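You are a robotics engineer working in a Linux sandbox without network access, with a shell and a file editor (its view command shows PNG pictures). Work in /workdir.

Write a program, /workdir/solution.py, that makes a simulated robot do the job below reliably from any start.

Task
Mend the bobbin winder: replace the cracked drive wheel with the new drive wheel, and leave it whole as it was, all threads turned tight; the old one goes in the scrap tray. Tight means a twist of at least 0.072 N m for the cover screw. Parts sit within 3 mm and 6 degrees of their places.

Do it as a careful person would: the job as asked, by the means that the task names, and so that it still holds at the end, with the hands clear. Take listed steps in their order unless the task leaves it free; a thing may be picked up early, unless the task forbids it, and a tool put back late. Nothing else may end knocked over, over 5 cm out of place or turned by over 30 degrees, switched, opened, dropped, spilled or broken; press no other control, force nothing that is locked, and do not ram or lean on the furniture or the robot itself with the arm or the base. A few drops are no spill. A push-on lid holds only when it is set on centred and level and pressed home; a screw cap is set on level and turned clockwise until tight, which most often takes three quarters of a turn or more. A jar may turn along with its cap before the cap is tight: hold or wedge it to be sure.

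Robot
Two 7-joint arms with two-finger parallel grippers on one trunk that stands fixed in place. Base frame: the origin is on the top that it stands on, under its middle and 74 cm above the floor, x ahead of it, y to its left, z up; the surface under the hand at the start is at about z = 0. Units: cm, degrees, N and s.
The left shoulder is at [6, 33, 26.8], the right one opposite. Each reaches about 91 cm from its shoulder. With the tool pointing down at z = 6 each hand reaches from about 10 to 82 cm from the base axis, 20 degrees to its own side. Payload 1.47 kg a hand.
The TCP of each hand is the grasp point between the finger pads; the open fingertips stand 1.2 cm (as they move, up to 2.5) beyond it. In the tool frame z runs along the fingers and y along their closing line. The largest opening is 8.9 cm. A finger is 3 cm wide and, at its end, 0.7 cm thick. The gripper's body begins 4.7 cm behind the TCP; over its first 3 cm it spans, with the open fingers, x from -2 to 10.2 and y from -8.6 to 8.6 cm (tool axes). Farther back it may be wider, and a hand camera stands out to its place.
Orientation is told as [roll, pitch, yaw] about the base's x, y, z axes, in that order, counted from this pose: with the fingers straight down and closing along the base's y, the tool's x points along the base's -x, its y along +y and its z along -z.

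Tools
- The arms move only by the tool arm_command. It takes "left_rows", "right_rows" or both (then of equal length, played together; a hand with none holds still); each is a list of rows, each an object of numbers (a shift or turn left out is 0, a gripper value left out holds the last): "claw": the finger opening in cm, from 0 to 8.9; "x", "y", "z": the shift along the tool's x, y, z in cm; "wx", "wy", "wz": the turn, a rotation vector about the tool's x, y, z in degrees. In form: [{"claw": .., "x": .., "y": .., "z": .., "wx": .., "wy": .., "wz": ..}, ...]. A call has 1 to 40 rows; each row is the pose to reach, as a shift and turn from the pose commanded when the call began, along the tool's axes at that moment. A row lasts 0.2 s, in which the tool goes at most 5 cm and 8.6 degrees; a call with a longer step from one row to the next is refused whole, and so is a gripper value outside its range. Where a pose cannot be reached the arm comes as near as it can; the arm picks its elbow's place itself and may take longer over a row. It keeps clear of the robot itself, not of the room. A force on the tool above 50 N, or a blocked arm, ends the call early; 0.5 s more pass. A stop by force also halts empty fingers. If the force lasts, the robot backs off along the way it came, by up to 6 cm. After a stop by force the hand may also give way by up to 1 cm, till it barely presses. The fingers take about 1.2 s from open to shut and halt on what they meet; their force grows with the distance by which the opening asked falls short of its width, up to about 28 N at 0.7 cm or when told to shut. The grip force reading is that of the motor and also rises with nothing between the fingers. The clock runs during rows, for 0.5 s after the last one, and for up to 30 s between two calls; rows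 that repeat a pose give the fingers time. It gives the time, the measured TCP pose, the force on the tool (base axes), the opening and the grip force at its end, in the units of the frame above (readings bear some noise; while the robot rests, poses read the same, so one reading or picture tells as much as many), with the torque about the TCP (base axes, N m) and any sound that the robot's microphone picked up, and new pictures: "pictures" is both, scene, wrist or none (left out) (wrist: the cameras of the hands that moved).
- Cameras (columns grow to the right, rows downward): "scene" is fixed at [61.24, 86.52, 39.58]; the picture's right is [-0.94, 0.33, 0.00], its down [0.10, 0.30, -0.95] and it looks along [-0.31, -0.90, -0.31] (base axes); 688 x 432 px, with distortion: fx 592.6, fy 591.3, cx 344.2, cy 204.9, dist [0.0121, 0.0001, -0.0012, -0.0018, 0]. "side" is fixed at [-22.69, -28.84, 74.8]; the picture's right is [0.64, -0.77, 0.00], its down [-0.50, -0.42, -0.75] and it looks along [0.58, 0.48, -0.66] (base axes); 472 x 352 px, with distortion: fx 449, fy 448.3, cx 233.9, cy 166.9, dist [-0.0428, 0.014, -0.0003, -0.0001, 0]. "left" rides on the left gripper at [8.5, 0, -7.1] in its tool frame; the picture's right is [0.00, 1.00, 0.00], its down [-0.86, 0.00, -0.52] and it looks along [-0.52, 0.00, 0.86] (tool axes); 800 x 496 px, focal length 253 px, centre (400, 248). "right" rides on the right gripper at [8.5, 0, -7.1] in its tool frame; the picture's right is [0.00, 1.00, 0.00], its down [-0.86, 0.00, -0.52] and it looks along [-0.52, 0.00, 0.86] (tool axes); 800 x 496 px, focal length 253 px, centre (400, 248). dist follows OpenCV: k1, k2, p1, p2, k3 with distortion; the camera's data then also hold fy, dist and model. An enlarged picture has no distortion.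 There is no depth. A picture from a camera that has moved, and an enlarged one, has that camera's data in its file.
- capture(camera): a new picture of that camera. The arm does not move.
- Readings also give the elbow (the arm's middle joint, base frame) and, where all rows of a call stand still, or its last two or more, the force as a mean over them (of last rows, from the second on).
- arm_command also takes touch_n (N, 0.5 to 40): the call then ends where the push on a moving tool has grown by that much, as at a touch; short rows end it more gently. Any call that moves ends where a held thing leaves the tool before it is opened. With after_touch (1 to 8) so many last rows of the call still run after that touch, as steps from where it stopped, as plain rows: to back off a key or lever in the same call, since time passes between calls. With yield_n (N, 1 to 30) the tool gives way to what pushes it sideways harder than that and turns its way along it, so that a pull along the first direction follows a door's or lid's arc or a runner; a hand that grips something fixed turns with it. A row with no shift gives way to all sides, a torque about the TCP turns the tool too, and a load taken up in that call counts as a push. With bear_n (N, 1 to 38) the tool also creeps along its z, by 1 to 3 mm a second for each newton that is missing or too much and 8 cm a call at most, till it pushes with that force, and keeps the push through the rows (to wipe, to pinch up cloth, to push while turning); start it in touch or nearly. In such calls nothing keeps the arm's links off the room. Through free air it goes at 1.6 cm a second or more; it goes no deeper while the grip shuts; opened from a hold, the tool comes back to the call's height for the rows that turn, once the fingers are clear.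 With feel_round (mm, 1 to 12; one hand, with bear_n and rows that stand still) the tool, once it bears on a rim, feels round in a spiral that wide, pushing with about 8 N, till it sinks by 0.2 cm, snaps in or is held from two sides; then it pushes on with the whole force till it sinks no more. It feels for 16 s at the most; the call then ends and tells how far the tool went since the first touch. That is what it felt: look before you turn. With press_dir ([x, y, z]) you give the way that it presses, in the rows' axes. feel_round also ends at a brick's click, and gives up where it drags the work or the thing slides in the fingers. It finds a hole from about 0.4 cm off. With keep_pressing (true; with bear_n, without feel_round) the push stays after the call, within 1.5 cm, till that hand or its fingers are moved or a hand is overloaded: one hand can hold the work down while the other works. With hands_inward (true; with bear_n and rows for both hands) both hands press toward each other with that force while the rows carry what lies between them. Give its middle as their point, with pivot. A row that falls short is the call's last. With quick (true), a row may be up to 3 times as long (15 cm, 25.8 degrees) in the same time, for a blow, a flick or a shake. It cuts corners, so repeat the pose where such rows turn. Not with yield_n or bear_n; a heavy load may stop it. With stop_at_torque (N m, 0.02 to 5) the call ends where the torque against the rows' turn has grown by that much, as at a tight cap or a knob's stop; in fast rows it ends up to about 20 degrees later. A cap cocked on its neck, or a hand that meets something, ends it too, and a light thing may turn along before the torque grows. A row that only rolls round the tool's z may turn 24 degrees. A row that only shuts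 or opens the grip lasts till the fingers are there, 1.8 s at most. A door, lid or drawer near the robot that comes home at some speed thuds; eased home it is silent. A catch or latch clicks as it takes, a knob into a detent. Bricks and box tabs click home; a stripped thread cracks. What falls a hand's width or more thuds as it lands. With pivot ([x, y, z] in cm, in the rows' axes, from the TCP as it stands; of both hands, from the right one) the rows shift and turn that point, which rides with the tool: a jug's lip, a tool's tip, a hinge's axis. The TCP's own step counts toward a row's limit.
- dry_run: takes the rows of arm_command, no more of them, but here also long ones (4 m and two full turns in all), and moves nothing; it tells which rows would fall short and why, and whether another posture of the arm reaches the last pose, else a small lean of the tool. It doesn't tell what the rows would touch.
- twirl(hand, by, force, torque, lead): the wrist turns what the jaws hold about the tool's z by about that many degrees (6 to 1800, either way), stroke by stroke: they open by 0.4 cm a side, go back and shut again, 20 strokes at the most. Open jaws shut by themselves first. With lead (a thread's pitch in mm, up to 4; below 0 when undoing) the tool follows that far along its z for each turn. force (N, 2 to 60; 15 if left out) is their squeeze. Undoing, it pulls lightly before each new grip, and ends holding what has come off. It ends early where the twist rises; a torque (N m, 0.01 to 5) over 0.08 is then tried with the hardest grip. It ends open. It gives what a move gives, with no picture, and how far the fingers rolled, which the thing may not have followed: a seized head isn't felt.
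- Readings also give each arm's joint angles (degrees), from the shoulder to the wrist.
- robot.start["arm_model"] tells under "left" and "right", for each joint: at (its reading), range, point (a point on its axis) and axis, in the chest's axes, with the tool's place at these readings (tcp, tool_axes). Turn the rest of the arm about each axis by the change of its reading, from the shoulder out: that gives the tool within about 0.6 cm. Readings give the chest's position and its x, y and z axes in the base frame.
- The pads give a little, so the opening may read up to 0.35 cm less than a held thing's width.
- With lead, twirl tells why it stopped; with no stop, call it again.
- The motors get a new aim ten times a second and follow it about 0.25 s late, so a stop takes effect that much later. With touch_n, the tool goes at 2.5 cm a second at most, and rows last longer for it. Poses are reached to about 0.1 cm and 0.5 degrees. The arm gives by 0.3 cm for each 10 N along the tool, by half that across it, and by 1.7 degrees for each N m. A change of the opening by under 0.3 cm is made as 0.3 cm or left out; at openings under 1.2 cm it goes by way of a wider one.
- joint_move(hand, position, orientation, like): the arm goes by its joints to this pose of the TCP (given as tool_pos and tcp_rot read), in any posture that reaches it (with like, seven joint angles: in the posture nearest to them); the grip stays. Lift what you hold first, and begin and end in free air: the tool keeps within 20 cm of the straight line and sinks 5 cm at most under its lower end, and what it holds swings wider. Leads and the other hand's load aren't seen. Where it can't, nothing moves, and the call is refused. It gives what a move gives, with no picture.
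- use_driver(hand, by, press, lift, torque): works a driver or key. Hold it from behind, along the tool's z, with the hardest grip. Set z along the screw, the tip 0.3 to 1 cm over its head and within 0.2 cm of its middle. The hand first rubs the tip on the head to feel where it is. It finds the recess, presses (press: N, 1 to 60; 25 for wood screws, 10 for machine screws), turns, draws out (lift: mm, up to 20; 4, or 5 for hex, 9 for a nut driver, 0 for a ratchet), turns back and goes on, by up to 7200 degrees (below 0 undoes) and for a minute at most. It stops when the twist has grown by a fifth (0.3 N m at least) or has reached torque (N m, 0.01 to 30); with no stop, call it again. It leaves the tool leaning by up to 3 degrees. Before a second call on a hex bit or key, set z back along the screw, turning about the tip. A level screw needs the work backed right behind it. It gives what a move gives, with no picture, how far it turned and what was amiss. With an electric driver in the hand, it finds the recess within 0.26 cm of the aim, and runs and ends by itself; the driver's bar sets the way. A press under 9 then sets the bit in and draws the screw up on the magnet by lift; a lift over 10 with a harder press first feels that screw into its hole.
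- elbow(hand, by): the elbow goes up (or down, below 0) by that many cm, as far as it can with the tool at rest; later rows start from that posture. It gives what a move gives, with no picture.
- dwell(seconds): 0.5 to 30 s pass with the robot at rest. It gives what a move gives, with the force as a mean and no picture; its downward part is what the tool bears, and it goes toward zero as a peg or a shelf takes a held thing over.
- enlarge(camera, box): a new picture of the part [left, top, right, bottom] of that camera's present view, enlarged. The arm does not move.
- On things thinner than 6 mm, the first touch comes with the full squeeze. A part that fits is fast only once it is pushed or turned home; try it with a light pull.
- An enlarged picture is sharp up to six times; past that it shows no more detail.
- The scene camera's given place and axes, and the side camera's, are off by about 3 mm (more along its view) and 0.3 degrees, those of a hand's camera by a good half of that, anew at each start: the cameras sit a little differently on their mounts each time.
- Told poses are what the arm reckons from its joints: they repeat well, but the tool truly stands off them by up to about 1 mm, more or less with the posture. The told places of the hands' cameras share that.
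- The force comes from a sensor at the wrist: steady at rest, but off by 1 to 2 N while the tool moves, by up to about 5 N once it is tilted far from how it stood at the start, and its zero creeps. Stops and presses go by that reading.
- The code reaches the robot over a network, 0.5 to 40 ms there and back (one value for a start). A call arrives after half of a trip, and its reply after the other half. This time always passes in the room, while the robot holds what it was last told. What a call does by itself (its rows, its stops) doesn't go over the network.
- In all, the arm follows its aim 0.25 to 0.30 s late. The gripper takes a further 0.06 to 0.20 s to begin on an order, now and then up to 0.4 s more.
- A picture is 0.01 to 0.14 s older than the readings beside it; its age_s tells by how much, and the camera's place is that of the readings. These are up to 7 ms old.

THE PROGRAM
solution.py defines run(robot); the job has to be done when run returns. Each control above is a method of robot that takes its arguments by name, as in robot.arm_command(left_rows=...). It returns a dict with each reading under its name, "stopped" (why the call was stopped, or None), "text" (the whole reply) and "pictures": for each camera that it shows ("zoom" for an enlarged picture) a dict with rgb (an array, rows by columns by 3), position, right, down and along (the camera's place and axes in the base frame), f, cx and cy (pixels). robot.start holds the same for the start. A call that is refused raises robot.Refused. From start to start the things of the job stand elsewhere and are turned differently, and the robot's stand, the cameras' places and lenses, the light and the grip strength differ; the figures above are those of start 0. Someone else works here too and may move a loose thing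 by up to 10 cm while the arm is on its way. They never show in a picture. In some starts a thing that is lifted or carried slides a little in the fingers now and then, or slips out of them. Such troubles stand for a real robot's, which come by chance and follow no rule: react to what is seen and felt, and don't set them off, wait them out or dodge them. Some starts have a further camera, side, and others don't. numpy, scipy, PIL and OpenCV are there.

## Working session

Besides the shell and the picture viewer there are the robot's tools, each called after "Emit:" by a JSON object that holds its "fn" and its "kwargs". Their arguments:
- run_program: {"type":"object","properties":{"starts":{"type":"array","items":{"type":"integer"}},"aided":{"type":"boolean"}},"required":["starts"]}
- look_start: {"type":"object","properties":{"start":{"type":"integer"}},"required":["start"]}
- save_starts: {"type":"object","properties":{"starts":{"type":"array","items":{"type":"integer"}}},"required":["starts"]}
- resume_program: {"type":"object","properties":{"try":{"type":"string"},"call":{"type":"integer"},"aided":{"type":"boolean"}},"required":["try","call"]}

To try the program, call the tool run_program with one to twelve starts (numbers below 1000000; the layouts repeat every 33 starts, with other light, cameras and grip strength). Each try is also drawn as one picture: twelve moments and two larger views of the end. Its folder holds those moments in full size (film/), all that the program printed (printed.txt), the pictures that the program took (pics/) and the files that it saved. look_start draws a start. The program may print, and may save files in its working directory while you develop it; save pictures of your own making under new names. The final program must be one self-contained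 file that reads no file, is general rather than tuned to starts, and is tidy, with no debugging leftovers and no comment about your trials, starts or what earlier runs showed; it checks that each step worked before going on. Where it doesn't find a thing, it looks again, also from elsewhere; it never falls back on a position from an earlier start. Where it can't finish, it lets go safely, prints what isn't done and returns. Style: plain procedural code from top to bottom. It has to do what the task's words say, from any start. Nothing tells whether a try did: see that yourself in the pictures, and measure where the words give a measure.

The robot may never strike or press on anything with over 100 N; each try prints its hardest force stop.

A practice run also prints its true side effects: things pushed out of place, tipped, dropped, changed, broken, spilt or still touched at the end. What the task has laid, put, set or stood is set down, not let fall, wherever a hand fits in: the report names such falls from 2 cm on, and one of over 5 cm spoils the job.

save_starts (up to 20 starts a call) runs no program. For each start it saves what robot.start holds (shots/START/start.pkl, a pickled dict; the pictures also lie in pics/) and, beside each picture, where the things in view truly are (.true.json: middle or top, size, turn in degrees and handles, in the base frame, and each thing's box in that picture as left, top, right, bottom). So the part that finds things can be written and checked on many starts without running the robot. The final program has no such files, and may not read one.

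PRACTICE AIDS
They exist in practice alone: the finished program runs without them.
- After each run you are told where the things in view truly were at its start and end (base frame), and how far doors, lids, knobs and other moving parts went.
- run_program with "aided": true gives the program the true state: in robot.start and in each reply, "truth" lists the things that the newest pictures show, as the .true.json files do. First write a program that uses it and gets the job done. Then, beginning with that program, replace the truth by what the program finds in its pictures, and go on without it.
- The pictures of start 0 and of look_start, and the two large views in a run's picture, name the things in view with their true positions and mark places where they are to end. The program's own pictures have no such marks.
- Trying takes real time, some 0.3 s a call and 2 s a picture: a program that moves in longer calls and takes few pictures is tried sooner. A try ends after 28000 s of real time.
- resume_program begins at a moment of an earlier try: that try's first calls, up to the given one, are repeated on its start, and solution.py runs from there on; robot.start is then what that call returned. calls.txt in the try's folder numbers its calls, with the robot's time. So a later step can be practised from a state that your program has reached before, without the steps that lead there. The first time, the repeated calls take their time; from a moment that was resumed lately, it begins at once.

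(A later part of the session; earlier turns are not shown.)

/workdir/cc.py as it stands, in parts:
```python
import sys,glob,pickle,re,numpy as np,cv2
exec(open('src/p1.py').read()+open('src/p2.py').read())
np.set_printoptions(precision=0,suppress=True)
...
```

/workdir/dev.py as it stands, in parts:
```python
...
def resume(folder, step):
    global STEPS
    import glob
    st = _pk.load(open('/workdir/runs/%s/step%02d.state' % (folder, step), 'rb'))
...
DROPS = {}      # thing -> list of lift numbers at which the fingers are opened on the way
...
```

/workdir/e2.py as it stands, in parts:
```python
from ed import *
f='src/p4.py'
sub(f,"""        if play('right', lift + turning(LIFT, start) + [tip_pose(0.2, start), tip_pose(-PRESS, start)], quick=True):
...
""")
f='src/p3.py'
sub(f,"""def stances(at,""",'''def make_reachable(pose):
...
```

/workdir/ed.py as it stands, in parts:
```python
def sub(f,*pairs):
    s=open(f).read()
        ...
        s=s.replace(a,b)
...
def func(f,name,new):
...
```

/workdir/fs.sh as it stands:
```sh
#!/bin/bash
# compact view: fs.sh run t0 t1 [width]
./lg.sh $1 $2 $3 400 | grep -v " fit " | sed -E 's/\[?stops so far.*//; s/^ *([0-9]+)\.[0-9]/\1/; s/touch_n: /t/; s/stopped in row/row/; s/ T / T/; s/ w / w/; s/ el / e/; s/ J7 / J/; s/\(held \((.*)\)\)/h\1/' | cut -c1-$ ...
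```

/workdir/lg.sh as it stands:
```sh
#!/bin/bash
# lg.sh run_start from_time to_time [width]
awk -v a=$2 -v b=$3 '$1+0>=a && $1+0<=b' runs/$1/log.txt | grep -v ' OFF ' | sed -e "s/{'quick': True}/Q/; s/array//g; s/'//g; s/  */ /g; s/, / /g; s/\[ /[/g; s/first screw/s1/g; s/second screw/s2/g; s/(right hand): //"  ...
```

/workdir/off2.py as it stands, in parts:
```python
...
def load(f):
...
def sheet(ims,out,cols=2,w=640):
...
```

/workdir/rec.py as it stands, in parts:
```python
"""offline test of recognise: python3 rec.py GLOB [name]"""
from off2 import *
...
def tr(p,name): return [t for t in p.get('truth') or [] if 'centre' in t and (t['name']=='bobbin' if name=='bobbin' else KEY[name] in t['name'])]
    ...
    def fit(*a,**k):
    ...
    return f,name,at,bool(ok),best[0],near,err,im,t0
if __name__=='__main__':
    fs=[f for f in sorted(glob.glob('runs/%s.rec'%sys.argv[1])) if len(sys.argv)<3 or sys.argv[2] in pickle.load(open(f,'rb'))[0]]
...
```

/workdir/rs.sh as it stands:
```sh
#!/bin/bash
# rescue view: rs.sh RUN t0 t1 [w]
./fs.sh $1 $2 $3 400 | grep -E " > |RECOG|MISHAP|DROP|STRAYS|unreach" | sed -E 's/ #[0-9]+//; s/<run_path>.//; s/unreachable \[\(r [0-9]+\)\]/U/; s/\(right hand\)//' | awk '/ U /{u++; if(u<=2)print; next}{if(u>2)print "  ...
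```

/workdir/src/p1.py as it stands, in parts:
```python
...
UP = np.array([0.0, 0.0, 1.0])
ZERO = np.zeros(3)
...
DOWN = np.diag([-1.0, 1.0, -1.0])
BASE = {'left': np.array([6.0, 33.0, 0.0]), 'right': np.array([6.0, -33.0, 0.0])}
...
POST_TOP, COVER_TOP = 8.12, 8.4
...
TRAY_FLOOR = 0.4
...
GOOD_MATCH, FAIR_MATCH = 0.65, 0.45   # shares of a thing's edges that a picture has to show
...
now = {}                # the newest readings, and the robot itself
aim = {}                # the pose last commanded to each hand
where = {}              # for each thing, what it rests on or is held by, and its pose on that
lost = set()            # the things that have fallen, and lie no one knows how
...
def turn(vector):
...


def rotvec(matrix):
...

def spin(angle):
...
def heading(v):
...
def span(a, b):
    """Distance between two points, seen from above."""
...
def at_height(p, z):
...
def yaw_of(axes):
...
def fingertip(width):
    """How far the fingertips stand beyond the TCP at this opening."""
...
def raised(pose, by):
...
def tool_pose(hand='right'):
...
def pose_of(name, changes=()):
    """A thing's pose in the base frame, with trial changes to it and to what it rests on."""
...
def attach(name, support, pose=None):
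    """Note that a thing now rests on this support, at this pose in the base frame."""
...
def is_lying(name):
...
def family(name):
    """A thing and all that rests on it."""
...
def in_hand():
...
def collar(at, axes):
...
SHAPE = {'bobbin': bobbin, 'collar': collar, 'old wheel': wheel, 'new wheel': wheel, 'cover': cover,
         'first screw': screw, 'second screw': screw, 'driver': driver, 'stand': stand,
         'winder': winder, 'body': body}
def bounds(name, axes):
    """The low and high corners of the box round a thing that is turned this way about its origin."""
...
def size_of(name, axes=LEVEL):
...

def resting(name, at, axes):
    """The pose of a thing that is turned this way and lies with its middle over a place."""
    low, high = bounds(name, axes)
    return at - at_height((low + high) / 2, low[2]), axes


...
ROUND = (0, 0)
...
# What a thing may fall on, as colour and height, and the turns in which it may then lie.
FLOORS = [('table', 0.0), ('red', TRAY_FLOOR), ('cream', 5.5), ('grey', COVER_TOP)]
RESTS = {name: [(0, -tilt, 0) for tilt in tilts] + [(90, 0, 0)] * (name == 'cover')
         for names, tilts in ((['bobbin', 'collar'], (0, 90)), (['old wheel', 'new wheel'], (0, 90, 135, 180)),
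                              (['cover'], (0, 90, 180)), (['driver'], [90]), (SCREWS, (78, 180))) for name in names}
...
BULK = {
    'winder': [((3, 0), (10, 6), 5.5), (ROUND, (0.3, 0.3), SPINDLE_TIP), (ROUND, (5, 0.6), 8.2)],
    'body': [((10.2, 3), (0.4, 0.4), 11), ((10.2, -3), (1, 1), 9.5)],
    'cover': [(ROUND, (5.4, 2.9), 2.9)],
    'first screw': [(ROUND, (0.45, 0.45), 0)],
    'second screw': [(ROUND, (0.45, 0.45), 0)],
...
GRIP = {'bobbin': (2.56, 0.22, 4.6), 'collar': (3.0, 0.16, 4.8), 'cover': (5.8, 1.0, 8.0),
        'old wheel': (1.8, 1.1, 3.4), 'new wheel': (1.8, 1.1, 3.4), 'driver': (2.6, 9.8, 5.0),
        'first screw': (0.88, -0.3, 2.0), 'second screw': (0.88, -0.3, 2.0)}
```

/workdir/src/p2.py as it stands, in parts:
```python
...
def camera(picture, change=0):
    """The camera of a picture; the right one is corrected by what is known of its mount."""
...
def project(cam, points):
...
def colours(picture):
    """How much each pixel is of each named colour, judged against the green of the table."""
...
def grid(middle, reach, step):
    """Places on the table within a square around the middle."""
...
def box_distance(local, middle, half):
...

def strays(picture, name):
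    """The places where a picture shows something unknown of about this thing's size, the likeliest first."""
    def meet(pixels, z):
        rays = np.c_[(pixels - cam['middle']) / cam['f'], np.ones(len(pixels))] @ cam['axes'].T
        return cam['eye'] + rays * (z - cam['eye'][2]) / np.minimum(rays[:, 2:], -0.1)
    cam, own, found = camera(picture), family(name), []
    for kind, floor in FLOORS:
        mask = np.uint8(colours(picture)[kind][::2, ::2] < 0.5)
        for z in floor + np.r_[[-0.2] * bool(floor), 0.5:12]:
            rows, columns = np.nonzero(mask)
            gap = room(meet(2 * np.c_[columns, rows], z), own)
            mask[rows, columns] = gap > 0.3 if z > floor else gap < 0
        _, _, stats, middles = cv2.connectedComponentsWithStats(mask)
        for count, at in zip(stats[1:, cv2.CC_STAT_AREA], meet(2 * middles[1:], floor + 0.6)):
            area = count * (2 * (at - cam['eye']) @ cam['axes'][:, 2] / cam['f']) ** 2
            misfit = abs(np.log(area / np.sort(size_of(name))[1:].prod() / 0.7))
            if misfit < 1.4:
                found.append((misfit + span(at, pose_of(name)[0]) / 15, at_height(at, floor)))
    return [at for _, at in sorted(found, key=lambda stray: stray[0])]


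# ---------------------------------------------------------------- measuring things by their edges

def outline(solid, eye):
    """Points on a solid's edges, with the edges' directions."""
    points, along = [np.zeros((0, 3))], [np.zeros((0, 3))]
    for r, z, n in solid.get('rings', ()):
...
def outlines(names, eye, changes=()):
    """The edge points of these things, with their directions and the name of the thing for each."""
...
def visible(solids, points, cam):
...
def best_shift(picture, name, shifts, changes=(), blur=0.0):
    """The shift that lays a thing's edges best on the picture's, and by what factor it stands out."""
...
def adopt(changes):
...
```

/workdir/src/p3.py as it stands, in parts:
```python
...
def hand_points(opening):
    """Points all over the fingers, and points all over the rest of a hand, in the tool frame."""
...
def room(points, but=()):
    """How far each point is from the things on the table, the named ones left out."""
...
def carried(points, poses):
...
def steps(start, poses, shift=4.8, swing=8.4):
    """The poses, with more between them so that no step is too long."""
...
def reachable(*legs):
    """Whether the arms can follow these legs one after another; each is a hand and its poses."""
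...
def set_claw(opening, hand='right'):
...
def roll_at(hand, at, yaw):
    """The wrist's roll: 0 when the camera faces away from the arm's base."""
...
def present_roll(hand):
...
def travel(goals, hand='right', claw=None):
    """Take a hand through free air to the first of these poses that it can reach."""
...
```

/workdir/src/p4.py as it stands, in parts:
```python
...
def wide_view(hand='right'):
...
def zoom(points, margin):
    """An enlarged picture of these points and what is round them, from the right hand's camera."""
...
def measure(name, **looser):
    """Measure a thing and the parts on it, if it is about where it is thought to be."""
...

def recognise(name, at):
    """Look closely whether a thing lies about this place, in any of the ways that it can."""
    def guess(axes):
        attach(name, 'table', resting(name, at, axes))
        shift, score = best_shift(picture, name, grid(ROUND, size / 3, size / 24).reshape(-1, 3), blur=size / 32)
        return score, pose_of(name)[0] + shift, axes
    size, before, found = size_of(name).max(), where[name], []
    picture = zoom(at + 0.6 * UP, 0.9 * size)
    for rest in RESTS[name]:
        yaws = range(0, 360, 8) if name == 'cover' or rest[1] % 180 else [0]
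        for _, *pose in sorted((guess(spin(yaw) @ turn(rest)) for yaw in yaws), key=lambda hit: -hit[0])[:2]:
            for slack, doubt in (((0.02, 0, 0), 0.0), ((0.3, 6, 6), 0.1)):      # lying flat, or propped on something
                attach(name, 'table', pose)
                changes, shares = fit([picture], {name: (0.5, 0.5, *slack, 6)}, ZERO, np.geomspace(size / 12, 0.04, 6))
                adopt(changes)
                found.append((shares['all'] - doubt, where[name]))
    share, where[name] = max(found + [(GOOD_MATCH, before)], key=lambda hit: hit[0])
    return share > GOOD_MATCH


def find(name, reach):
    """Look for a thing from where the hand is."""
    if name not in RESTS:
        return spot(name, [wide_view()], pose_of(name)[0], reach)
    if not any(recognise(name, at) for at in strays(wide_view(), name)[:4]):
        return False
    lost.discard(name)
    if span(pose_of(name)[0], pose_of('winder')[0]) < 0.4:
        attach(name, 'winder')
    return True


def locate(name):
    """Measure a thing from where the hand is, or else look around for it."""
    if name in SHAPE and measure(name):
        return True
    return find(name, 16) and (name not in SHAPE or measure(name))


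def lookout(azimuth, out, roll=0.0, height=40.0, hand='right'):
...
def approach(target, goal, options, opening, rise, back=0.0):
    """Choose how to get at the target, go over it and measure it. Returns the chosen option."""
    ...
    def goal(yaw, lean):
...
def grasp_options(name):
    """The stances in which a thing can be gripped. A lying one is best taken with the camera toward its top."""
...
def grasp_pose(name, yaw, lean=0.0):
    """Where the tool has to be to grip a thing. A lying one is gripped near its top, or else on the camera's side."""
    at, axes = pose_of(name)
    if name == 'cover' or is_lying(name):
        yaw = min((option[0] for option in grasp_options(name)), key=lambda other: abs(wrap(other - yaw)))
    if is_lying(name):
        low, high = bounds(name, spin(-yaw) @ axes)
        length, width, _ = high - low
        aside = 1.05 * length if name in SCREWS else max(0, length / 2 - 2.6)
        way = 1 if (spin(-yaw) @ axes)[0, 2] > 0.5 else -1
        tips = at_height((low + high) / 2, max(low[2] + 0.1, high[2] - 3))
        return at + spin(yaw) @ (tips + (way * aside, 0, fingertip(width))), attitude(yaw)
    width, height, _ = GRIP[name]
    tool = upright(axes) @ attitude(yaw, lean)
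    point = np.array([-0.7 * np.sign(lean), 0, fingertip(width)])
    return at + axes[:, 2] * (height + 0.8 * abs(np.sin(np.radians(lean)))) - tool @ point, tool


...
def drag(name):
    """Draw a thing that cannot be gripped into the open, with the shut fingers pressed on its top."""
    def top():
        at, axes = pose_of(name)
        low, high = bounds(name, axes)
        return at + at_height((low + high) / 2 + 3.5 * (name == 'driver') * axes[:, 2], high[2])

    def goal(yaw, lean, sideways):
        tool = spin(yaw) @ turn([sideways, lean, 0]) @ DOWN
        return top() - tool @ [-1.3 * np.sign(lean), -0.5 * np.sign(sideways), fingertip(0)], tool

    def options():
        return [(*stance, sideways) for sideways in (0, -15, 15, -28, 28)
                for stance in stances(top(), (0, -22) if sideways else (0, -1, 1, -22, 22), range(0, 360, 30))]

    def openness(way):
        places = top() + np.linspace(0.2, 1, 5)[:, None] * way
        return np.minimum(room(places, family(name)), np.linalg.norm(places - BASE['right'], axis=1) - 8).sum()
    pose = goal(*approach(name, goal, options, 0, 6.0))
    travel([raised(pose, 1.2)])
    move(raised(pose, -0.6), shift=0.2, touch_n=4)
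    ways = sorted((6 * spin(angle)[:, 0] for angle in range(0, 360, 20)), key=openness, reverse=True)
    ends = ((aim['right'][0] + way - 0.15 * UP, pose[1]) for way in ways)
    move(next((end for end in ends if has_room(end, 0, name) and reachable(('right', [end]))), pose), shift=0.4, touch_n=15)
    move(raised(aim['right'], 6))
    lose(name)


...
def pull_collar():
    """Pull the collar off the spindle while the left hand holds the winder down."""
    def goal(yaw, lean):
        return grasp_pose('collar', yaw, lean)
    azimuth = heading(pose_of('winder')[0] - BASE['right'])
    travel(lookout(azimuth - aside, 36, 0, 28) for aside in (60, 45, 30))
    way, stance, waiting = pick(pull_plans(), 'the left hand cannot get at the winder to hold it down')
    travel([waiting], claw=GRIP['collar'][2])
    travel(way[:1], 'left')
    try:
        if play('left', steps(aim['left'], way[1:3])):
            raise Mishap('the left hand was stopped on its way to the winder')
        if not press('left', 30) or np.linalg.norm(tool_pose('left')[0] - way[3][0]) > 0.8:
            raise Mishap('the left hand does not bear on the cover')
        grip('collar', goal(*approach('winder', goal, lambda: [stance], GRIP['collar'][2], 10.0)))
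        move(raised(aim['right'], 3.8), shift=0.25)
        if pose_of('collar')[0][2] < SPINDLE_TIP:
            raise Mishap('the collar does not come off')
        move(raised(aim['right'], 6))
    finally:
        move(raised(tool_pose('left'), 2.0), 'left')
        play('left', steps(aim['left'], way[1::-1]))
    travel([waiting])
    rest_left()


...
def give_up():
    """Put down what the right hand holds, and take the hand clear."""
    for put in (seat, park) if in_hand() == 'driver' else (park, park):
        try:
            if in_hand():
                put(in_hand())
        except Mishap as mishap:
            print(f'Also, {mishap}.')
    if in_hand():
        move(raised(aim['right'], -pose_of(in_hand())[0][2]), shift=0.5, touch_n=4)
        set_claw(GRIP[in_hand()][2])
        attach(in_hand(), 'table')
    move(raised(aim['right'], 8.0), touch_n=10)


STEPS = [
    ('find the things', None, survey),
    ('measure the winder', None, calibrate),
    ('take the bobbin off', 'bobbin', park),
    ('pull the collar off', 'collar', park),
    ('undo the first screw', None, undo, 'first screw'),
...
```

View /tmp/v.png

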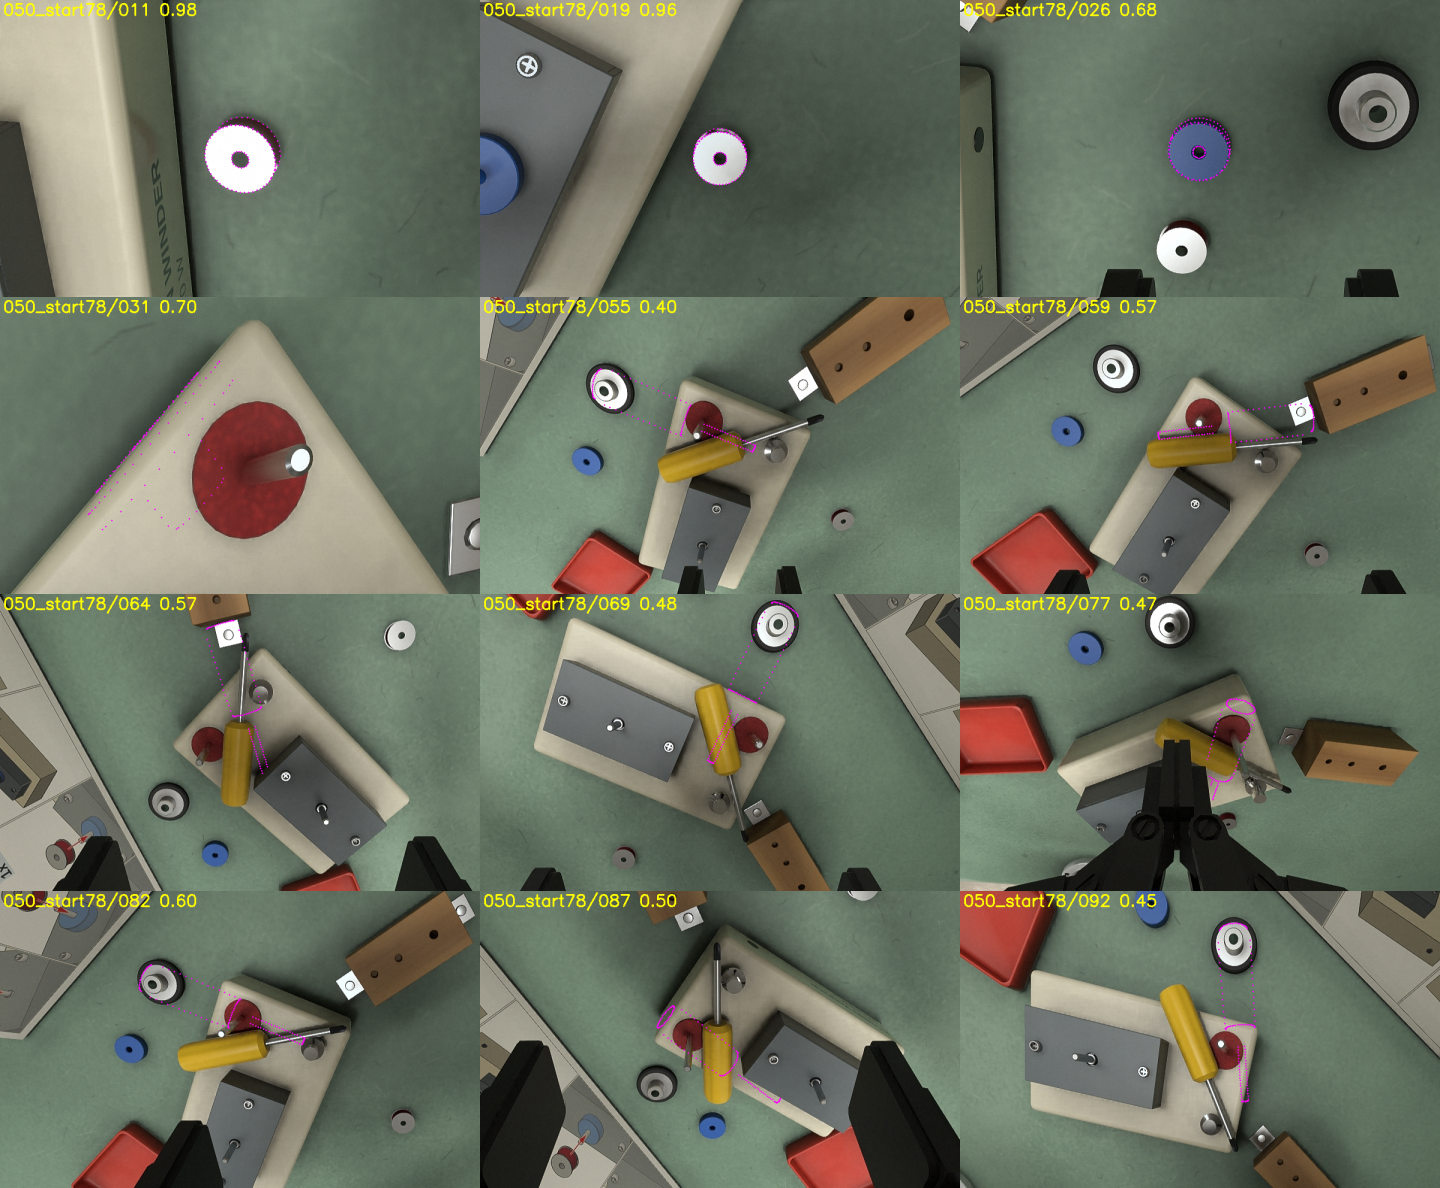

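```bash
cd /workdir
python3 - <<'E'
from ed import *
func('src/p3.py','route','''
def arcs(hand, goal):
    """Ways to the goal round the arm's base, seen from above: the direct one, then one that keeps closer in."""
    def polar(at, axes):
        return np.r_[heading(at - BASE[hand]), span(at, BASE[hand]), roll_at(hand, at, yaw_of(axes)),
                     rotvec(spin(-yaw_of(axes)) @ axes @ DOWN)]
    first, last = polar(*aim[hand]), polar(*goal)
    first[2] = present_roll(hand)
    is_far = abs(last[2] - first[2]) > 30 or span(aim[hand][0], goal[0]) > 12
    for most in (99, 28) if is_far else (99,):
        between = [np.r_[min(knot[0], 68), np.clip(knot[1], 24, most), knot[2:]]    # wide of the trunk and the base
                   for knot in (first, last) if is_far and (knot[0] > 72 or not 22 < knot[1] < most)]
        arc = [first]
        for a, b in zip([first] + between, between + [last]):
            d = b - a
            n = max(1, np.hypot(np.radians(d[0]) * max(a[1], b[1]), d[1]) / 5.5,
                    np.hypot(d[0] + d[2], np.linalg.norm(d[3:])) / 20)
            arc += list(np.linspace(a, b, int(np.ceil(n)) + 1)[1:])
        yield [(BASE[hand] + spin(v[0])[:, 0] * v[1], spin(v[0] + v[2] + 180) @ turn(v[3:]) @ DOWN) for v in arc]


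def route(hand, goal, then=()):
    """A way to the goal that is just high enough to clear everything.

    Gives None where the arm could not follow that way, and then these further poses.
    """
    def lifted(lowest):
        return [raised(pose, z) for pose, z in zip(arc, np.linspace(*np.maximum(ends, lowest), len(arc)))]

    def is_clear(way):
        swept = carried(points, steps(way[0], way, 2.5, 20))
        return swept[..., 2].min() > 0.8 and room(swept).min() > min(2.0 if len(way) > 2 else 0.8, from_wall - 0.3)
    points = np.vstack(hand_points(now[hand + '_width']))
    if hand == 'right' and in_hand():
        at, axes = tool_pose()
        points = np.vstack([points, (outlines([in_hand()], at)[0][::3] - at) @ axes, where[in_hand()][1]])
    ends, from_wall = (aim[hand][0][2], goal[0][2]), room(carried(points, [raised(aim[hand], 60)])).min()
    heights = np.arange(min(ends), max(*ends, 44) + 1)
    for arc in arcs(hand, goal):
        if is_clear(lifted(heights[-1])):
            lowest = next(z for z in heights if is_clear(lifted(z)))
            way = lifted(lowest)
            way = [way[0]] * 2 * bool(lowest > ends[0]) + way[1:] + [way[-1], goal] * bool(lowest > ends[1])
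            return way if reachable((hand, way + list(then))) else None
    return None
''')
sub('src/p1.py',
'''def resting(name, at, axes):
    """The pose of a thing that is turned this way and lies with its middle over a place."""
    low, high = bounds(name, axes)
    return at - at_height((low + high) / 2, low[2]), axes
''','''def middle_of(name, axes):
    """The way from the origin of a thing that is turned this way to its middle, or to that of its handle."""
    return np.mean(bounds(name, axes), axis=0) + 3.5 * (name == 'driver') * axes[:, 2]


def resting(name, at, axes):
    """The pose of a thing that is turned this way and lies with its middle over a place."""
    return at - at_height(middle_of(name, axes), bounds(name, axes)[0][2]), axes
''',
'''FLOORS = [('table', 0.0), ('red', TRAY_FLOOR), ('cream', 5.5), ('grey', COVER_TOP)]
''','''FLOORS = {'table': ('table', 0.0), 'tray': ('red', TRAY_FLOOR), 'winder': ('cream', 5.5), 'cover': ('grey', 2.9)}
''',
"""'body': [((10.2, 3), (0.4, 0.4), 11), ((10.2, -3), (1, 1), 9.5)],""",
"""'body': [((10.2, 3), (0.4, 0.4), 11), ((10.2, 3), (1.6, 1.6), 5.8), ((10.2, -3), (1, 1), 9.5)],""")
func('src/p2.py','strays','''
def strays(picture, name):
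    """The places where a picture shows something unknown of about this thing's size, the likeliest first."""
    def meet(pixels, z):
        rays = np.c_[(pixels - cam['middle']) / cam['f'], np.ones(len(pixels))] @ cam['axes'].T
        return cam['eye'] + rays * (z - cam['eye'][2]) / np.minimum(rays[:, 2:], -0.1)

    def is_over_support(points):
        at, axes = pose_of(support)
        return support == 'table' or box_distance((points - at) @ axes, *BULK[support][0][:2]) < -0.3
    cam, own, found = camera(picture), family(name), []
    for support, (kind, height) in FLOORS.items():
        floor = pose_of(support)[0][2] + height
        mask = np.uint8(colours(picture)['yellow'] > 0.5 if name == 'driver' else colours(picture)[kind] < 0.5)[::2, ::2]
        for z in np.arange(floor + 0.5, 12) if name != 'driver' else ():
            rows, columns = np.nonzero(mask)
            points = meet(2 * np.c_[columns, rows], z)
            mask[rows, columns] = (room(points, own) > 0.3) & (z > floor + 1 or is_over_support(points))
        _, _, stats, middles = cv2.connectedComponentsWithStats(mask.copy())
        for count, at in zip(stats[1:, cv2.CC_STAT_AREA], meet(2 * middles[1:], floor + size_of(name).min() / 2)):
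            area = count * (2 * (at - cam['eye']) @ cam['axes'][:, 2] / cam['f']) ** 2
            misfit = abs(np.log(area / np.sort(size_of(name))[1:].prod() / 0.7))
            if misfit < 1.4 and support not in (name, *lost) and is_over_support(at) and room(at, own) > 0:
                found.append((misfit + span(at, pose_of(name)[0]) / 15, at_height(at, floor)))
    return [at for _, at in sorted(found, key=lambda stray: stray[0])]
''')
func('src/p4.py','recognise','''
def recognise(name, at):
    """Look closely whether a thing lies about this place, in any of the ways that it can."""
    def guess(axes):
        attach(name, 'table', resting(name, at, axes))
        shift, score = best_shift(picture, name, grid(ROUND, width / 2, width / 20).reshape(-1, 3), blur=length / 32)
        return score, pose_of(name)[0] + shift, axes
    (_, width, length), before, found = np.sort(size_of(name)), where[name], []
    picture = zoom(at + 0.6 * UP, 0.9 * length)
    for rest in RESTS[name]:
        yaws = range(0, 360, 8) if name == 'cover' or rest[1] % 180 else [0]
        for _, *pose in sorted((guess(spin(yaw) @ turn(rest)) for yaw in yaws), key=lambda hit: -hit[0])[:3]:
            for slack, doubt in (((0.02, 0, 0), 0.0), ((0.3, 6, 6), 0.1)):      # lying flat, or propped on something
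                attach(name, 'table', pose)
                changes, shares = fit([picture], {name: (0.5, 0.5, *slack, 6)}, ZERO, np.geomspace(width / 8, 0.04, 6))
                adopt(changes)
                if np.linalg.norm(changes[name][:3]) < length / 4:
                    found.append((shares['all'] - doubt, where[name]))
    share, where[name] = max(found + [(GOOD_MATCH, before)], key=lambda hit: hit[0])
    return share > GOOD_MATCH
''')
sub('src/p4.py',
'''        low, high = bounds(name, axes)
        return at + at_height((low + high) / 2 + 3.5 * (name == 'driver') * axes[:, 2], high[2])
''','''        return at + at_height(middle_of(name, axes), bounds(name, axes)[1][2])
''',
"[-1.3 * np.sign(lean), -0.5 * np.sign(sideways), fingertip(0)]","[-np.clip(0.9 * lean, -1.3, 1.3), -0.5 * np.sign(sideways), fingertip(0)]",
"way - 0.15 * UP","way - 0.35 * UP")
E
cat > fnd.py <<'E'
"""offline test of strays + recognise on the wide picture itself: python3 fnd.py GLOB name"""
from off2 import *
from rec import tr
import multiprocessing as mp, time
def one(a):
    f,name=a; cv2.setNumThreads(1); p=load(f); S.lost.clear(); S.lost.add(name); t0=time.process_time()
    r=S.strays(p,name); ts=tr(p,name)
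    d=[min([S.span(t['centre'],at) for t in ts]+[99]) for at in r]
    return '%s %s n=%d'%(f[5:-9],name,len(r)),np.array(d[:5]),[float(a[2]) for a in r[:5]],round(time.process_time()-t0,1)
if __name__=='__main__':
    jobs=[]
    for lg in sorted(glob.glob('runs/%s/log.txt'%sys.argv[1])):
        js=[(lg[:-7]+l.split()[3]+'.pkl',n) for l in open(lg) if 'STRAYS' in l for n in S.RESTS if ' '+n+' ' in l and (len(sys.argv)<3 or sys.argv[2] in n)]
        jobs+=js[:7]
    for r in mp.Pool(2).map(one,jobs): print(*r)
E
python3 fnd.py '050_*'
```

```text
050_start78/010 bobbin n=5 [99 99 99 99 99] [0.0, 5.5166687954531355, 0.0, 5.5166687954531355, 0.0] 1.5
050_start78/013 bobbin n=7 [99 99 99 99 99] [0.0, 0.0, 5.5166687954531355, 0.0, 0.0] 1.0
050_start78/018 bobbin n=5 [99 99 99 99 99] [0.0, 0.0, 0.0, 0.0, 0.0] 1.4
050_start78/025 collar n=5 [99 99 99 99 99] [0.0, 0.0, 0.0, 5.510321912926295, 0.0] 1.5
050_start78/030 new wheel n=2 [ 1.7  29.42] [0.0, 0.0] 1.4
050_start78/033 new wheel n=6 [10.12  7.92  9.95 13.26 30.5 ] [8.421750130893225, 5.510321912926295, 5.510321912926295, 0.0, 0.0] 1.3
050_start78/038 new wheel n=3 [21.41 25.21 26.26] [0.0, 0.0, 0.0] 1.3
050_start79/012 bobbin n=5 [ 0.08 18.36 12.22 28.45 16.68] [0.0, 8.415864446870206, 5.523278000483982, 5.523278000483982, 5.523278000483982] 1.1
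050_start79/019 new wheel n=2 [ 0.16 14.96] [0.0, 5.523278000483982] 1.4
050_start79/024 driver n=1 [3.81] [0.0] 0.0
050_start79/028 driver n=1 [3.7] [0.0] 0.0
050_start79/032 driver n=1 [3.88] [0.0] 0.0
050_start79/035 driver n=1 [3.62] [0.0] 0.0
050_start80/010 bobbin n=5 [19.66  5.11  0.86 11.07 11.88] [0.0, 8.442704313570827, 5.525825716056329, 5.525825716056329, 5.525825716056329] 1.3
050_start80/015 collar n=7 [ 8.56 21.57  1.06 16.21 24.63] [0.0, 0.0, 0.0, 5.524178869037951, 0.0] 1.4
050_start80/020 collar n=2 [99 99] [0.0, 5.524178869037951] 1.2
050_start80/025 new wheel n=5 [ 6.41 14.37  0.72 20.92 38.81] [5.524178869037951, 5.524178869037951, 0.0, 0.0, 0.0] 1.4
050_start80/030 new wheel n=6 [ 0.42 14.66 51.51 21.15 21.87] [0.0, 5.524178869037951, 0.0, 0.0, 0.0] 1.4
050_start80/035 driver n=1 [3.76] [0.0] 0.0
050_start80/037 driver n=1 [3.62] [0.0] 0.0
050_start83/012 bobbin n=4 [ 0.05 14.11 34.17 27.34] [0.0, 5.5315850039595365, 0.0, 0.0] 1.3
050_start83/017 collar n=4 [ 0.03 13.78 20.8  29.49] [0.0, 5.533376877535849, 5.533376877535849, 0.0] 1.4
050_start83/025 new wheel n=5 [ 0.42 12.49 16.52 19.46 32.13] [0.0, 0.0, 0.0, 5.533376877535849, 0.0] 1.1
050_start83/030 driver n=1 [3.58] [0.0] 0.0
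```

```bash
cd /workdir && cat > sv.py <<'E'
"""view strays: python3 sv.py name RUN/NNN ..."""
from off2 import *
from rec import tr
ims=[]
for a in sys.argv[1:]:
    if '/' not in a: name=a; continue
    p=load(f'runs/{a}_wide.pkl'); S.lost.clear(); S.lost.add(name); r=S.strays(p,name); im=p['rgb'][...,::-1].copy(); cam=S.camera(p)
    for k,at in enumerate(r):
        x,y=S.project(cam,at).astype(int); cv2.putText(im,str(k),(x+8,y),0,.6,(255,0,255),2); cv2.circle(im,(x,y),2,(255,0,255),-1)
    for t in tr(p,name): cv2.circle(im,tuple(S.project(cam,np.array(t['centre'])).astype(int)),22,(0,255,255),1)
    ims.append(im)
sheet(ims,'/tmp/v.png',2,640)
E
python3 sv.py 'new wheel' 050_start78/033 050_start78/038 bobbin 050_start80/010 collar 050_start80/015
```

```text
(no output)
```

View /tmp/v.png

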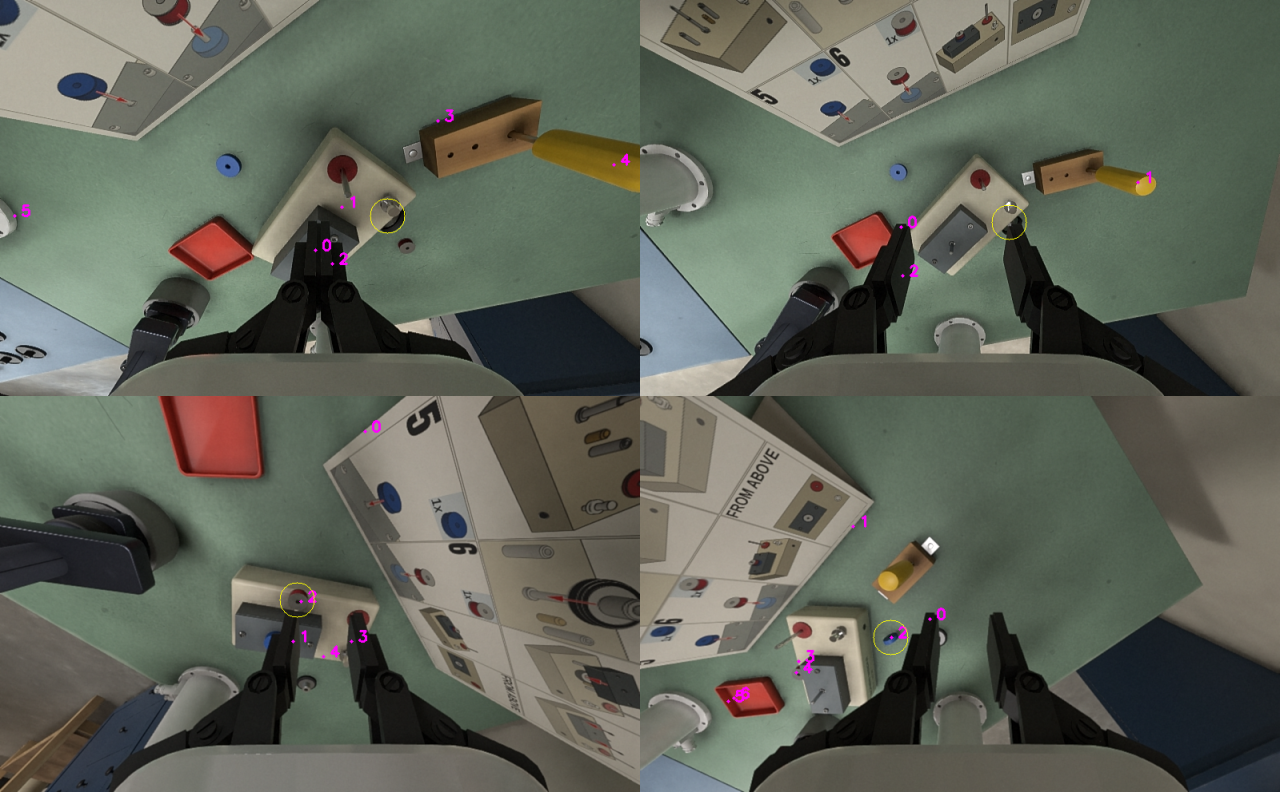

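```bash
cd /workdir && python3 - <<'E'
from ed import *
sub('src/p2.py',"np.arange(floor + 0.5, 12) if","np.arange(floor + 0.5, 16) if",
"""    return [at for _, at in sorted(found, key=lambda stray: stray[0])]""",
"""    return [at for _, at in sorted(found, key=lambda stray: stray[0]) if visible(picture['fingers'], at[None], cam)[0]]""")
sub('src/p4.py',"""    azimuth = heading(pose_of('winder')[0] - BASE['right'])
    travel(lookout(""","""    if now['mishaps']:
        approach('winder', goal, lambda: grasp_options('collar'), GRIP['collar'][2], 8.0)
    azimuth = heading(pose_of('winder')[0] - BASE['right'])
    travel(lookout(""")
E
cat > x2.py <<'E'
TRIES=4; DROPS={'cover':[1]}
resume('048_start67', 6); STEPS=[STEPS[0]]
E
./build.sh dev "$(cat x2.py)"
```

```text
1863 solution.py
```

Emit:
{"fn": "resume_program", "kwargs": {"try": "048_start67", "call": 169, "aided": true}}

```text
start 67: the program ran to its end; ended at 467 s after 180 calls; force stops 0; side effects: bw screw0 is still touched; picture: runs/052_start67/film.png
truly, at the start (base frame, cm): bobbin winder middle [31.4, -21.0, 5.5], turned -55.0 degrees; new drive wheel middle [36.6, -41.3, 1.1], turned -155.0 degrees; wheel cover middle [29.7, -18.5, 6.9], turned -55.0 degrees; bobbin middle [29.7, -18.5, 10.0], turned -55.0 degrees; cover screw middle [27.2, -14.9, 8.0], turned -55.0 degrees; cover screw middle [32.2, -22.1, 8.0], turned -55.0 degrees; bobbin collar middle [29.7, -18.5, 9.0], turned -55.0 degrees; scrap top [11.2, -7.8, 0.4], turned -83.0 degrees; leaflet middle [57.1, -1.5, 13.3], turned -51.0 degrees; cross screwdriver middle [53.9, -33.4, 7.8], turned -47.0 degrees; scrap tray middle [11.2, -7.8, 1.1], turned -83.0 degrees
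truly, at the end (base frame, cm): bobbin winder middle [31.4, -21.0, 5.5], turned -55.0 degrees; new drive wheel middle [36.6, -41.3, 1.1], turned -155.0 degrees; wheel cover middle [25.9, 10.1, 1.5], turned 80.0 degrees; bobbin middle [42.2, -10.3, 0.6], turned -70.0 degrees; cover screw middle [35.6, -0.9, 8.4], turned -180.0 degrees; cover screw middle [38.8, -10.1, 0.4], turned 8.0 degrees; bobbin collar middle [24.8, -2.5, 0.5], turned 23.0 degrees; cracked drive wheel middle [29.7, -18.5, 6.9], turned -55.0 degrees; scrap top [11.2, -7.8, 0.4], turned -83.0 degrees; leaflet middle [57.1, -1.5, 13.3], turned -51.0 degrees; scrap tray middle [11.2, -7.8, 1.1], turned -83.0 degrees; cross screwdriver middle [53.9, -33.4, 7.8], turned -47.0 degrees
Trying again: the cover slipped out of the fingers.
  t 287.4 step 6
Trying again: the fingers did not close on the first screw.
  t 440.8 step 6
Trying again: the fingers did not close on the first screw.
  t 452.4 step 6
Stopped: the fingers did not close on the first screw. Not done: take the cover off.
t 467.4 cpu 66
```

```bash
cd /workdir && ./rs.sh 052_start67 0 900 190 | head -70
```

```text
271 > take cover 
285 DROP cover 4
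287 MISHAP Mishap: the cover slipped out of the fingers
292 > take cover 
292 STRAYS 002_wide cover 1 [41.49 -2.83 0. ] cpu 1.2
292 RECOG 3 cover [41.49 -2.83 0. ] True [40.24 -2.99 5.41] 90 [([40.9 -3.2 1.9] 170)] cpu 4.6
301 STRAYS 005_wide cover 2 [48.66 -8.09 0. ] [99.12 -39.81 0. ] cpu 0.7
301 RECOG 6 cover [48.66 -8.09 0. ] False [([40.9 -3.2 1.9] 170)] cpu 5.6
301 RECOG 7 cover [99.12 -39.81 0. ] False [([40.9 -3.2 1.9] 170)] cpu 3.7
301 > hunt cover 
314 STRAYS 008_wide cover 1 [55.95 -13.5 0. ] cpu 1.1
314 RECOG 9 cover [55.95 -13.5 0. ] False [([40.9 -3.2 1.9] 170)] cpu 4.8
321 STRAYS 010_wide cover 3 [43.57 -4.69 0. ] [11.45 -5.51 0.4 ] [34.81 32.47 0. ] cpu 0.9
321 RECOG 11 cover [43.57 -4.69 0. ] True [40.95 -2.96 1.77] 179 [([40.9 -3.2 1.9] 170)] cpu 4.4
321 > drag cover 
337 > take cover 
337 STRAYS 013_wide cover 0 cpu 0.9
337 > hunt cover 
340 STRAYS 014_wide cover 3 [37.86 -3.37 0. ] [68.53 -21.94 0. ] [10.99 -4.11 0.4 ] cpu 1.0
340 RECOG 15 cover [37.86 -3.37 0. ] True [38.1 -3. 2.05] 174 [([38.2 -3.1 2.0] 174)] cpu 4.5
356 > park cover -174
366 > take cover 
366 STRAYS 017_wide cover 2 [20.36 13.92 0. ] [13.71 -5.65 0.4 ] cpu 1.4
366 RECOG 18 cover [20.36 13.92 0. ] True [20.1 14.16 1.46] 180 [([20.2 14.2 1.5] 180)] cpu 4.7
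381 > park cover -180
391 > take cover 
391 STRAYS 020_wide cover 0 cpu 1.6
391 > hunt cover 
394 STRAYS 021_wide cover 3 [24.2 8.03 0. ] [33.8 -20.04 5.49] [36.51 -13.8 0. ] cpu 1.2
394 RECOG 22 cover [24.2 8.03 0. ] True [25.62 9.64 5.41] 90 [([25.7 9.6 5.4] 90)] cpu 5.2
411 > park cover -90
419 > take cover 
419 STRAYS 024_wide cover 1 [25.63 9.28 0. ] cpu 1.0
419 RECOG 25 cover [25.63 9.28 0. ] True [25.77 10.12 1.45] 0 [([25.9 10.1 1.5] 0)] cpu 4.8
419 U [25.77 10.12 3.13] 80 (row 4: the arm would meet the robots body; short by 0.4 cm and 15.0 degrees; another pos
426 STRAYS 029_wide s1 12 [24.95 2.63 0. ] [23.85 -4.26 0. ] [15.93 -8.36 0. ] [25.3 -0.77 0. ] cpu 0.8
426 RECOG 30 s1 [24.95 2.63 0. ] False [([36.4 -0.5 0.3] 78) ([38.8 -10.1 0.4] 78)] cpu 0.4
426 RECOG 31 s1 [23.85 -4.26 0. ] False [([36.4 -0.5 0.3] 78) ([38.8 -10.1 0.4] 78)] cpu 0.5
426 RECOG 32 s1 [15.93 -8.36 0. ] False [([36.4 -0.5 0.3] 78) ([38.8 -10.1 0.4] 78)] cpu 0.5
426 RECOG 33 s1 [25.3 -0.77 0. ] False [([36.4 -0.5 0.3] 78) ([38.8 -10.1 0.4] 78)] cpu 0.5
426 > hunt s1 
431 STRAYS 034_wide s1 16 [25.84 10.26 2.89] [36.25 -0.44 0. ] [23.91 -4.06 0. ] [38.82 -10.55 0. ] cpu 1.3
431 RECOG 35 s1 [25.84 10.26 2.89] False [([36.4 -0.5 0.3] 78) ([38.8 -10.1 0.4] 78)] cpu 0.6
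431 RECOG 36 s1 [36.25 -0.44 0. ] True [35.93 -0.75 0.8 ] 180 [([36.4 -0.5 0.3] 78) ([38.8 -10.1 0.4] 78)] cpu 0.6
431 > take s1 
440 MISHAP Mishap: the fingers did not close on the s1
446 > take s1 
452 MISHAP Mishap: the fingers did not close on the s1
457 > take s1 
```

```bash
cd /workdir && ./fs.sh 052_start67 431 453 170 | grep -v "RECOG\|STRAYS" | head -24; python3 rec.py '052_*/*'
```

```text
431 #136 r 4 Q [25.13 5.98 28.04] [0.0 12.4 -115.7] F [0.4 0.1 -0.7] T0.01 w8.84 e54 J21 
431 #139 > take s1 
436 #142 r 6 Q [35.77 0.14 9.01] [-0.2 0.0 -79.9] F [0.3 -0.1 -0.4] T-0.02 w2.04 e52 J-26 
436 #143 measured s1 True [35.95 -0.48 -0. ] 180.0 [-0.0 3.29] [(ver screw [36.4 -0.5 0.3] 175.0 78) (ver screw [38.8 -10.1 0.4] 8.0 78) (rewdriver [53.9 -33.4 7.8] -47.0
437 #145 r 1 Q [35.78 0.45 7.24] [0.0 0.1 -80.1] F [0.6 0.5 -0.2] T0.0 w2.04 e52 J-24 
437 #147 r 1 [35.78 0.47 4.63] [0.0 0.1 -80.1] F [0.7 0.1 -0.4] T0.0 w2.04 e51 J-21 
439 #148 r 5 {t5} [35.78 0.47 2.6] [0.0 0.1 -80.0] F [0.5 0.4 -0.2] T0.0 w2.04 e50 J-19 
440 #149 r 1 [35.78 0.47 2.6] [0.0 0.1 -80.0] F [0.6 0.1 0.0] T0.0 w0.41 e50 J-19 
440 #149 MISHAP <run_path>.Mishap: the fingers did not close on the s1
440 #151 truth [(in winder [31.4 -21.0 5.5] -55.0 0) (ive wheel [36.6 -41.3 1.1] -155.0 0) (eel cover [25.9 10.1 1.5] 80.0 0) (bobbin [42.2 -10.3 0.6] -70.0 0) (ver screw
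442 #152 r 1 [35.78 0.47 2.6] [0.0 0.1 -80.0] F [0.5 0.2 -0.2] T-0.01 w3.4 e50 J-19 
444 #153 r 2 {t10} [35.8 0.41 7.61] [0.1 0.1 -80.0] F [0.6 0.4 -0.6] T-0.01 w3.4 e52 J-24 
446 #154 elbow [16.8 -28.99 54.2]
446 #154 > take s1 
447 #157 r 1 Q [35.74 0.4 9.07] [0.0 0.1 -80.0] F [0.5 0.3 -0.3] T-0.01 w2.01 e55 J-41 
447 #158 measured s1 True [35.52 -0.5 -0. ] -180.0 [-0.0 3.29] [(ver screw [36.0 -0.9 0.4] 176.0 78) (ver screw [38.8 -10.1 0.4] 8.0 78) (rewdriver [53.9 -33.4 7.8] -47.0
448 #160 r 1 Q [35.38 0.4 7.15] [0.0 0.1 -80.1] F [0.4 0.1 -0.4] T-0.01 w2.01 e54 J-38 
449 #162 r 1 [35.33 0.38 4.68] [-0.1 0.1 -80.0] F [0.2 0.1 -0.7] T-0.01 w2.01 e53 J-35 
451 #163 r 5 {t5} [35.38 0.42 2.57] [0.0 0.1 -80.1] F [0.1 0.1 -0.5] T-0.01 w2.01 e52 J-32 
452 #164 r 1 [35.38 0.43 2.57] [-0.2 -0.3 -80.1] F [0.6 0.1 -0.4] T-0.01 w0.41 e52 J-31 
452 #164 MISHAP <run_path>.Mishap: the fingers did not close on the s1
452 #166 truth [(in winder [31.4 -21.0 5.5] -55.0 0) (ive wheel [36.6 -41.3 1.1] -155.0 0) (eel cover [25.9 10.1 1.5] 80.0 0) (bobbin [42.2 -10.3 0.6] -70.0 0) (ver screw
FP 052_start67/003 cover [41.49 -2.83  0.  ] 0.75 near 0.7 err 3.6
FP 052_start67/036 first screw [36.25 -0.44  0.  ] 0.74 near 0.2 err 0.7
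{'TP': 5, 'FP': 2, 'FN': 0, 'TN': 8} cpu 3.0 TP shares [0.84 0.97 0.98 1.   1.  ] other [0.4  0.41 0.41 0.42 0.57 0.62 0.74 0.75]
```

View /tmp/v.png

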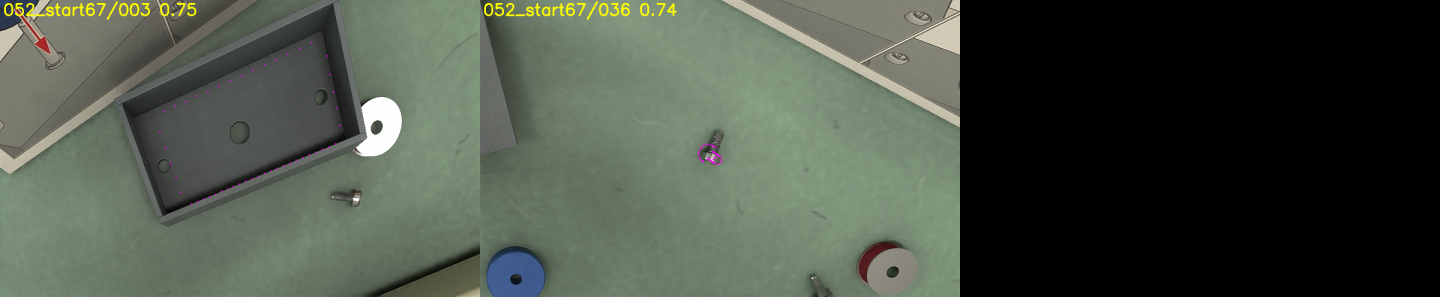

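```bash
cd /workdir && python3 - <<'E'
from ed import *
sub('src/p2.py',"found.append((misfit + span(at, pose_of(name)[0]) / 15, at_height(at, floor)))","found.append((misfit + span(at, pose_of(name)[0]) / 15 + (room(at, own) < 0.8), at_height(at, floor)))")
sub('src/p4.py',"""                if np.linalg.norm(changes[name][:3]) < length / 4:
                    found""","""                in_view = visible([], outlines([name], tool_pose()[0])[0], camera(picture)).mean()
                if in_view > 0.85 and np.linalg.norm(changes[name][:3]) < length / 4:
                    found""",
"strays(wide_view(), name)[:4]","strays(wide_view(), name)[:6]",
"""    if name in SHAPE and measure(name):
        return True
""","""    at, axes = pose_of(name)
    if is_lying(name):
        return recognise(name, at - resting(name, ZERO, axes)[0]) or find(name, 16)
    if name in SHAPE and measure(name):
        return True
""",
"""        set_claw(GRIP[in_hand()][2])
        attach(in_hand(), 'table')
""","""        attach(in_hand(), 'table')
    set_claw(min(8.8, now['right_width'] + 2))
""")
E
python3 rec.py '052_*/*'; ./build.sh dev "$(cat x2.py)"
```

```text
FP 052_start67/003 cover [41.49 -2.83  0.  ] 0.75 near 0.7 err 3.6
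FP 052_start67/036 first screw [36.25 -0.44  0.  ] 0.74 near 0.2 err 0.7
{'TP': 5, 'FP': 2, 'FN': 0, 'TN': 8} cpu 3.0 TP shares [0.84 0.97 0.98 1.   1.  ] other [0.4  0.41 0.41 0.42 0.57 0.62 0.74 0.75]
1867 solution.py
```

Emit:
{"fn": "resume_program", "kwargs": {"try": "048_start67", "call": 169, "aided": true}}

```text
start 67: the program ran to its end; ended at 731 s after 471 calls; force stops 0; side effects: none; picture: runs/053_start67/film.png
truly, at the start (base frame, cm): bobbin winder middle [31.4, -21.0, 5.5], turned -55.0 degrees; new drive wheel middle [36.6, -41.3, 1.1], turned -155.0 degrees; wheel cover middle [29.7, -18.5, 6.9], turned -55.0 degrees; bobbin middle [29.7, -18.5, 10.0], turned -55.0 degrees; cover screw middle [27.2, -14.9, 8.0], turned -55.0 degrees; cover screw middle [32.2, -22.1, 8.0], turned -55.0 degrees; bobbin collar middle [29.7, -18.5, 9.0], turned -55.0 degrees; scrap top [11.2, -7.8, 0.4], turned -83.0 degrees; leaflet middle [57.1, -1.5, 13.3], turned -51.0 degrees; cross screwdriver middle [53.9, -33.4, 7.8], turned -47.0 degrees; scrap tray middle [11.2, -7.8, 1.1], turned -83.0 degrees
truly, at the end (base frame, cm): bobbin winder middle [31.4, -21.0, 5.5], turned -55.0 degrees; new drive wheel middle [36.6, -41.3, 1.1], turned -155.0 degrees; wheel cover middle [25.8, 10.1, 1.5], turned -101.0 degrees; bobbin middle [41.8, -10.6, 0.6], turned -55.0 degrees; cover screw middle [24.9, 5.8, 2.5], turned 154.0 degrees; bobbin collar middle [24.8, -2.5, 0.5], turned 23.0 degrees; cracked drive wheel middle [29.7, -18.5, 6.9], turned -55.0 degrees; scrap top [11.2, -7.8, 0.4], turned -83.0 degrees; leaflet middle [57.2, -1.4, 13.3], turned -52.0 degrees; scrap tray middle [11.2, -7.8, 1.1], turned -83.0 degrees
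Trying again: the cover slipped out of the fingers.
  t 287.3 step 6
Trying again: the cover is nowhere to be seen.
  t 381.0 step 6
Trying again: the cover is nowhere to be seen.
  t 386.8 step 6
Stopped: the hand cannot get at the second screw. Not done: take the cover off.
t 731.2 cpu 205
```

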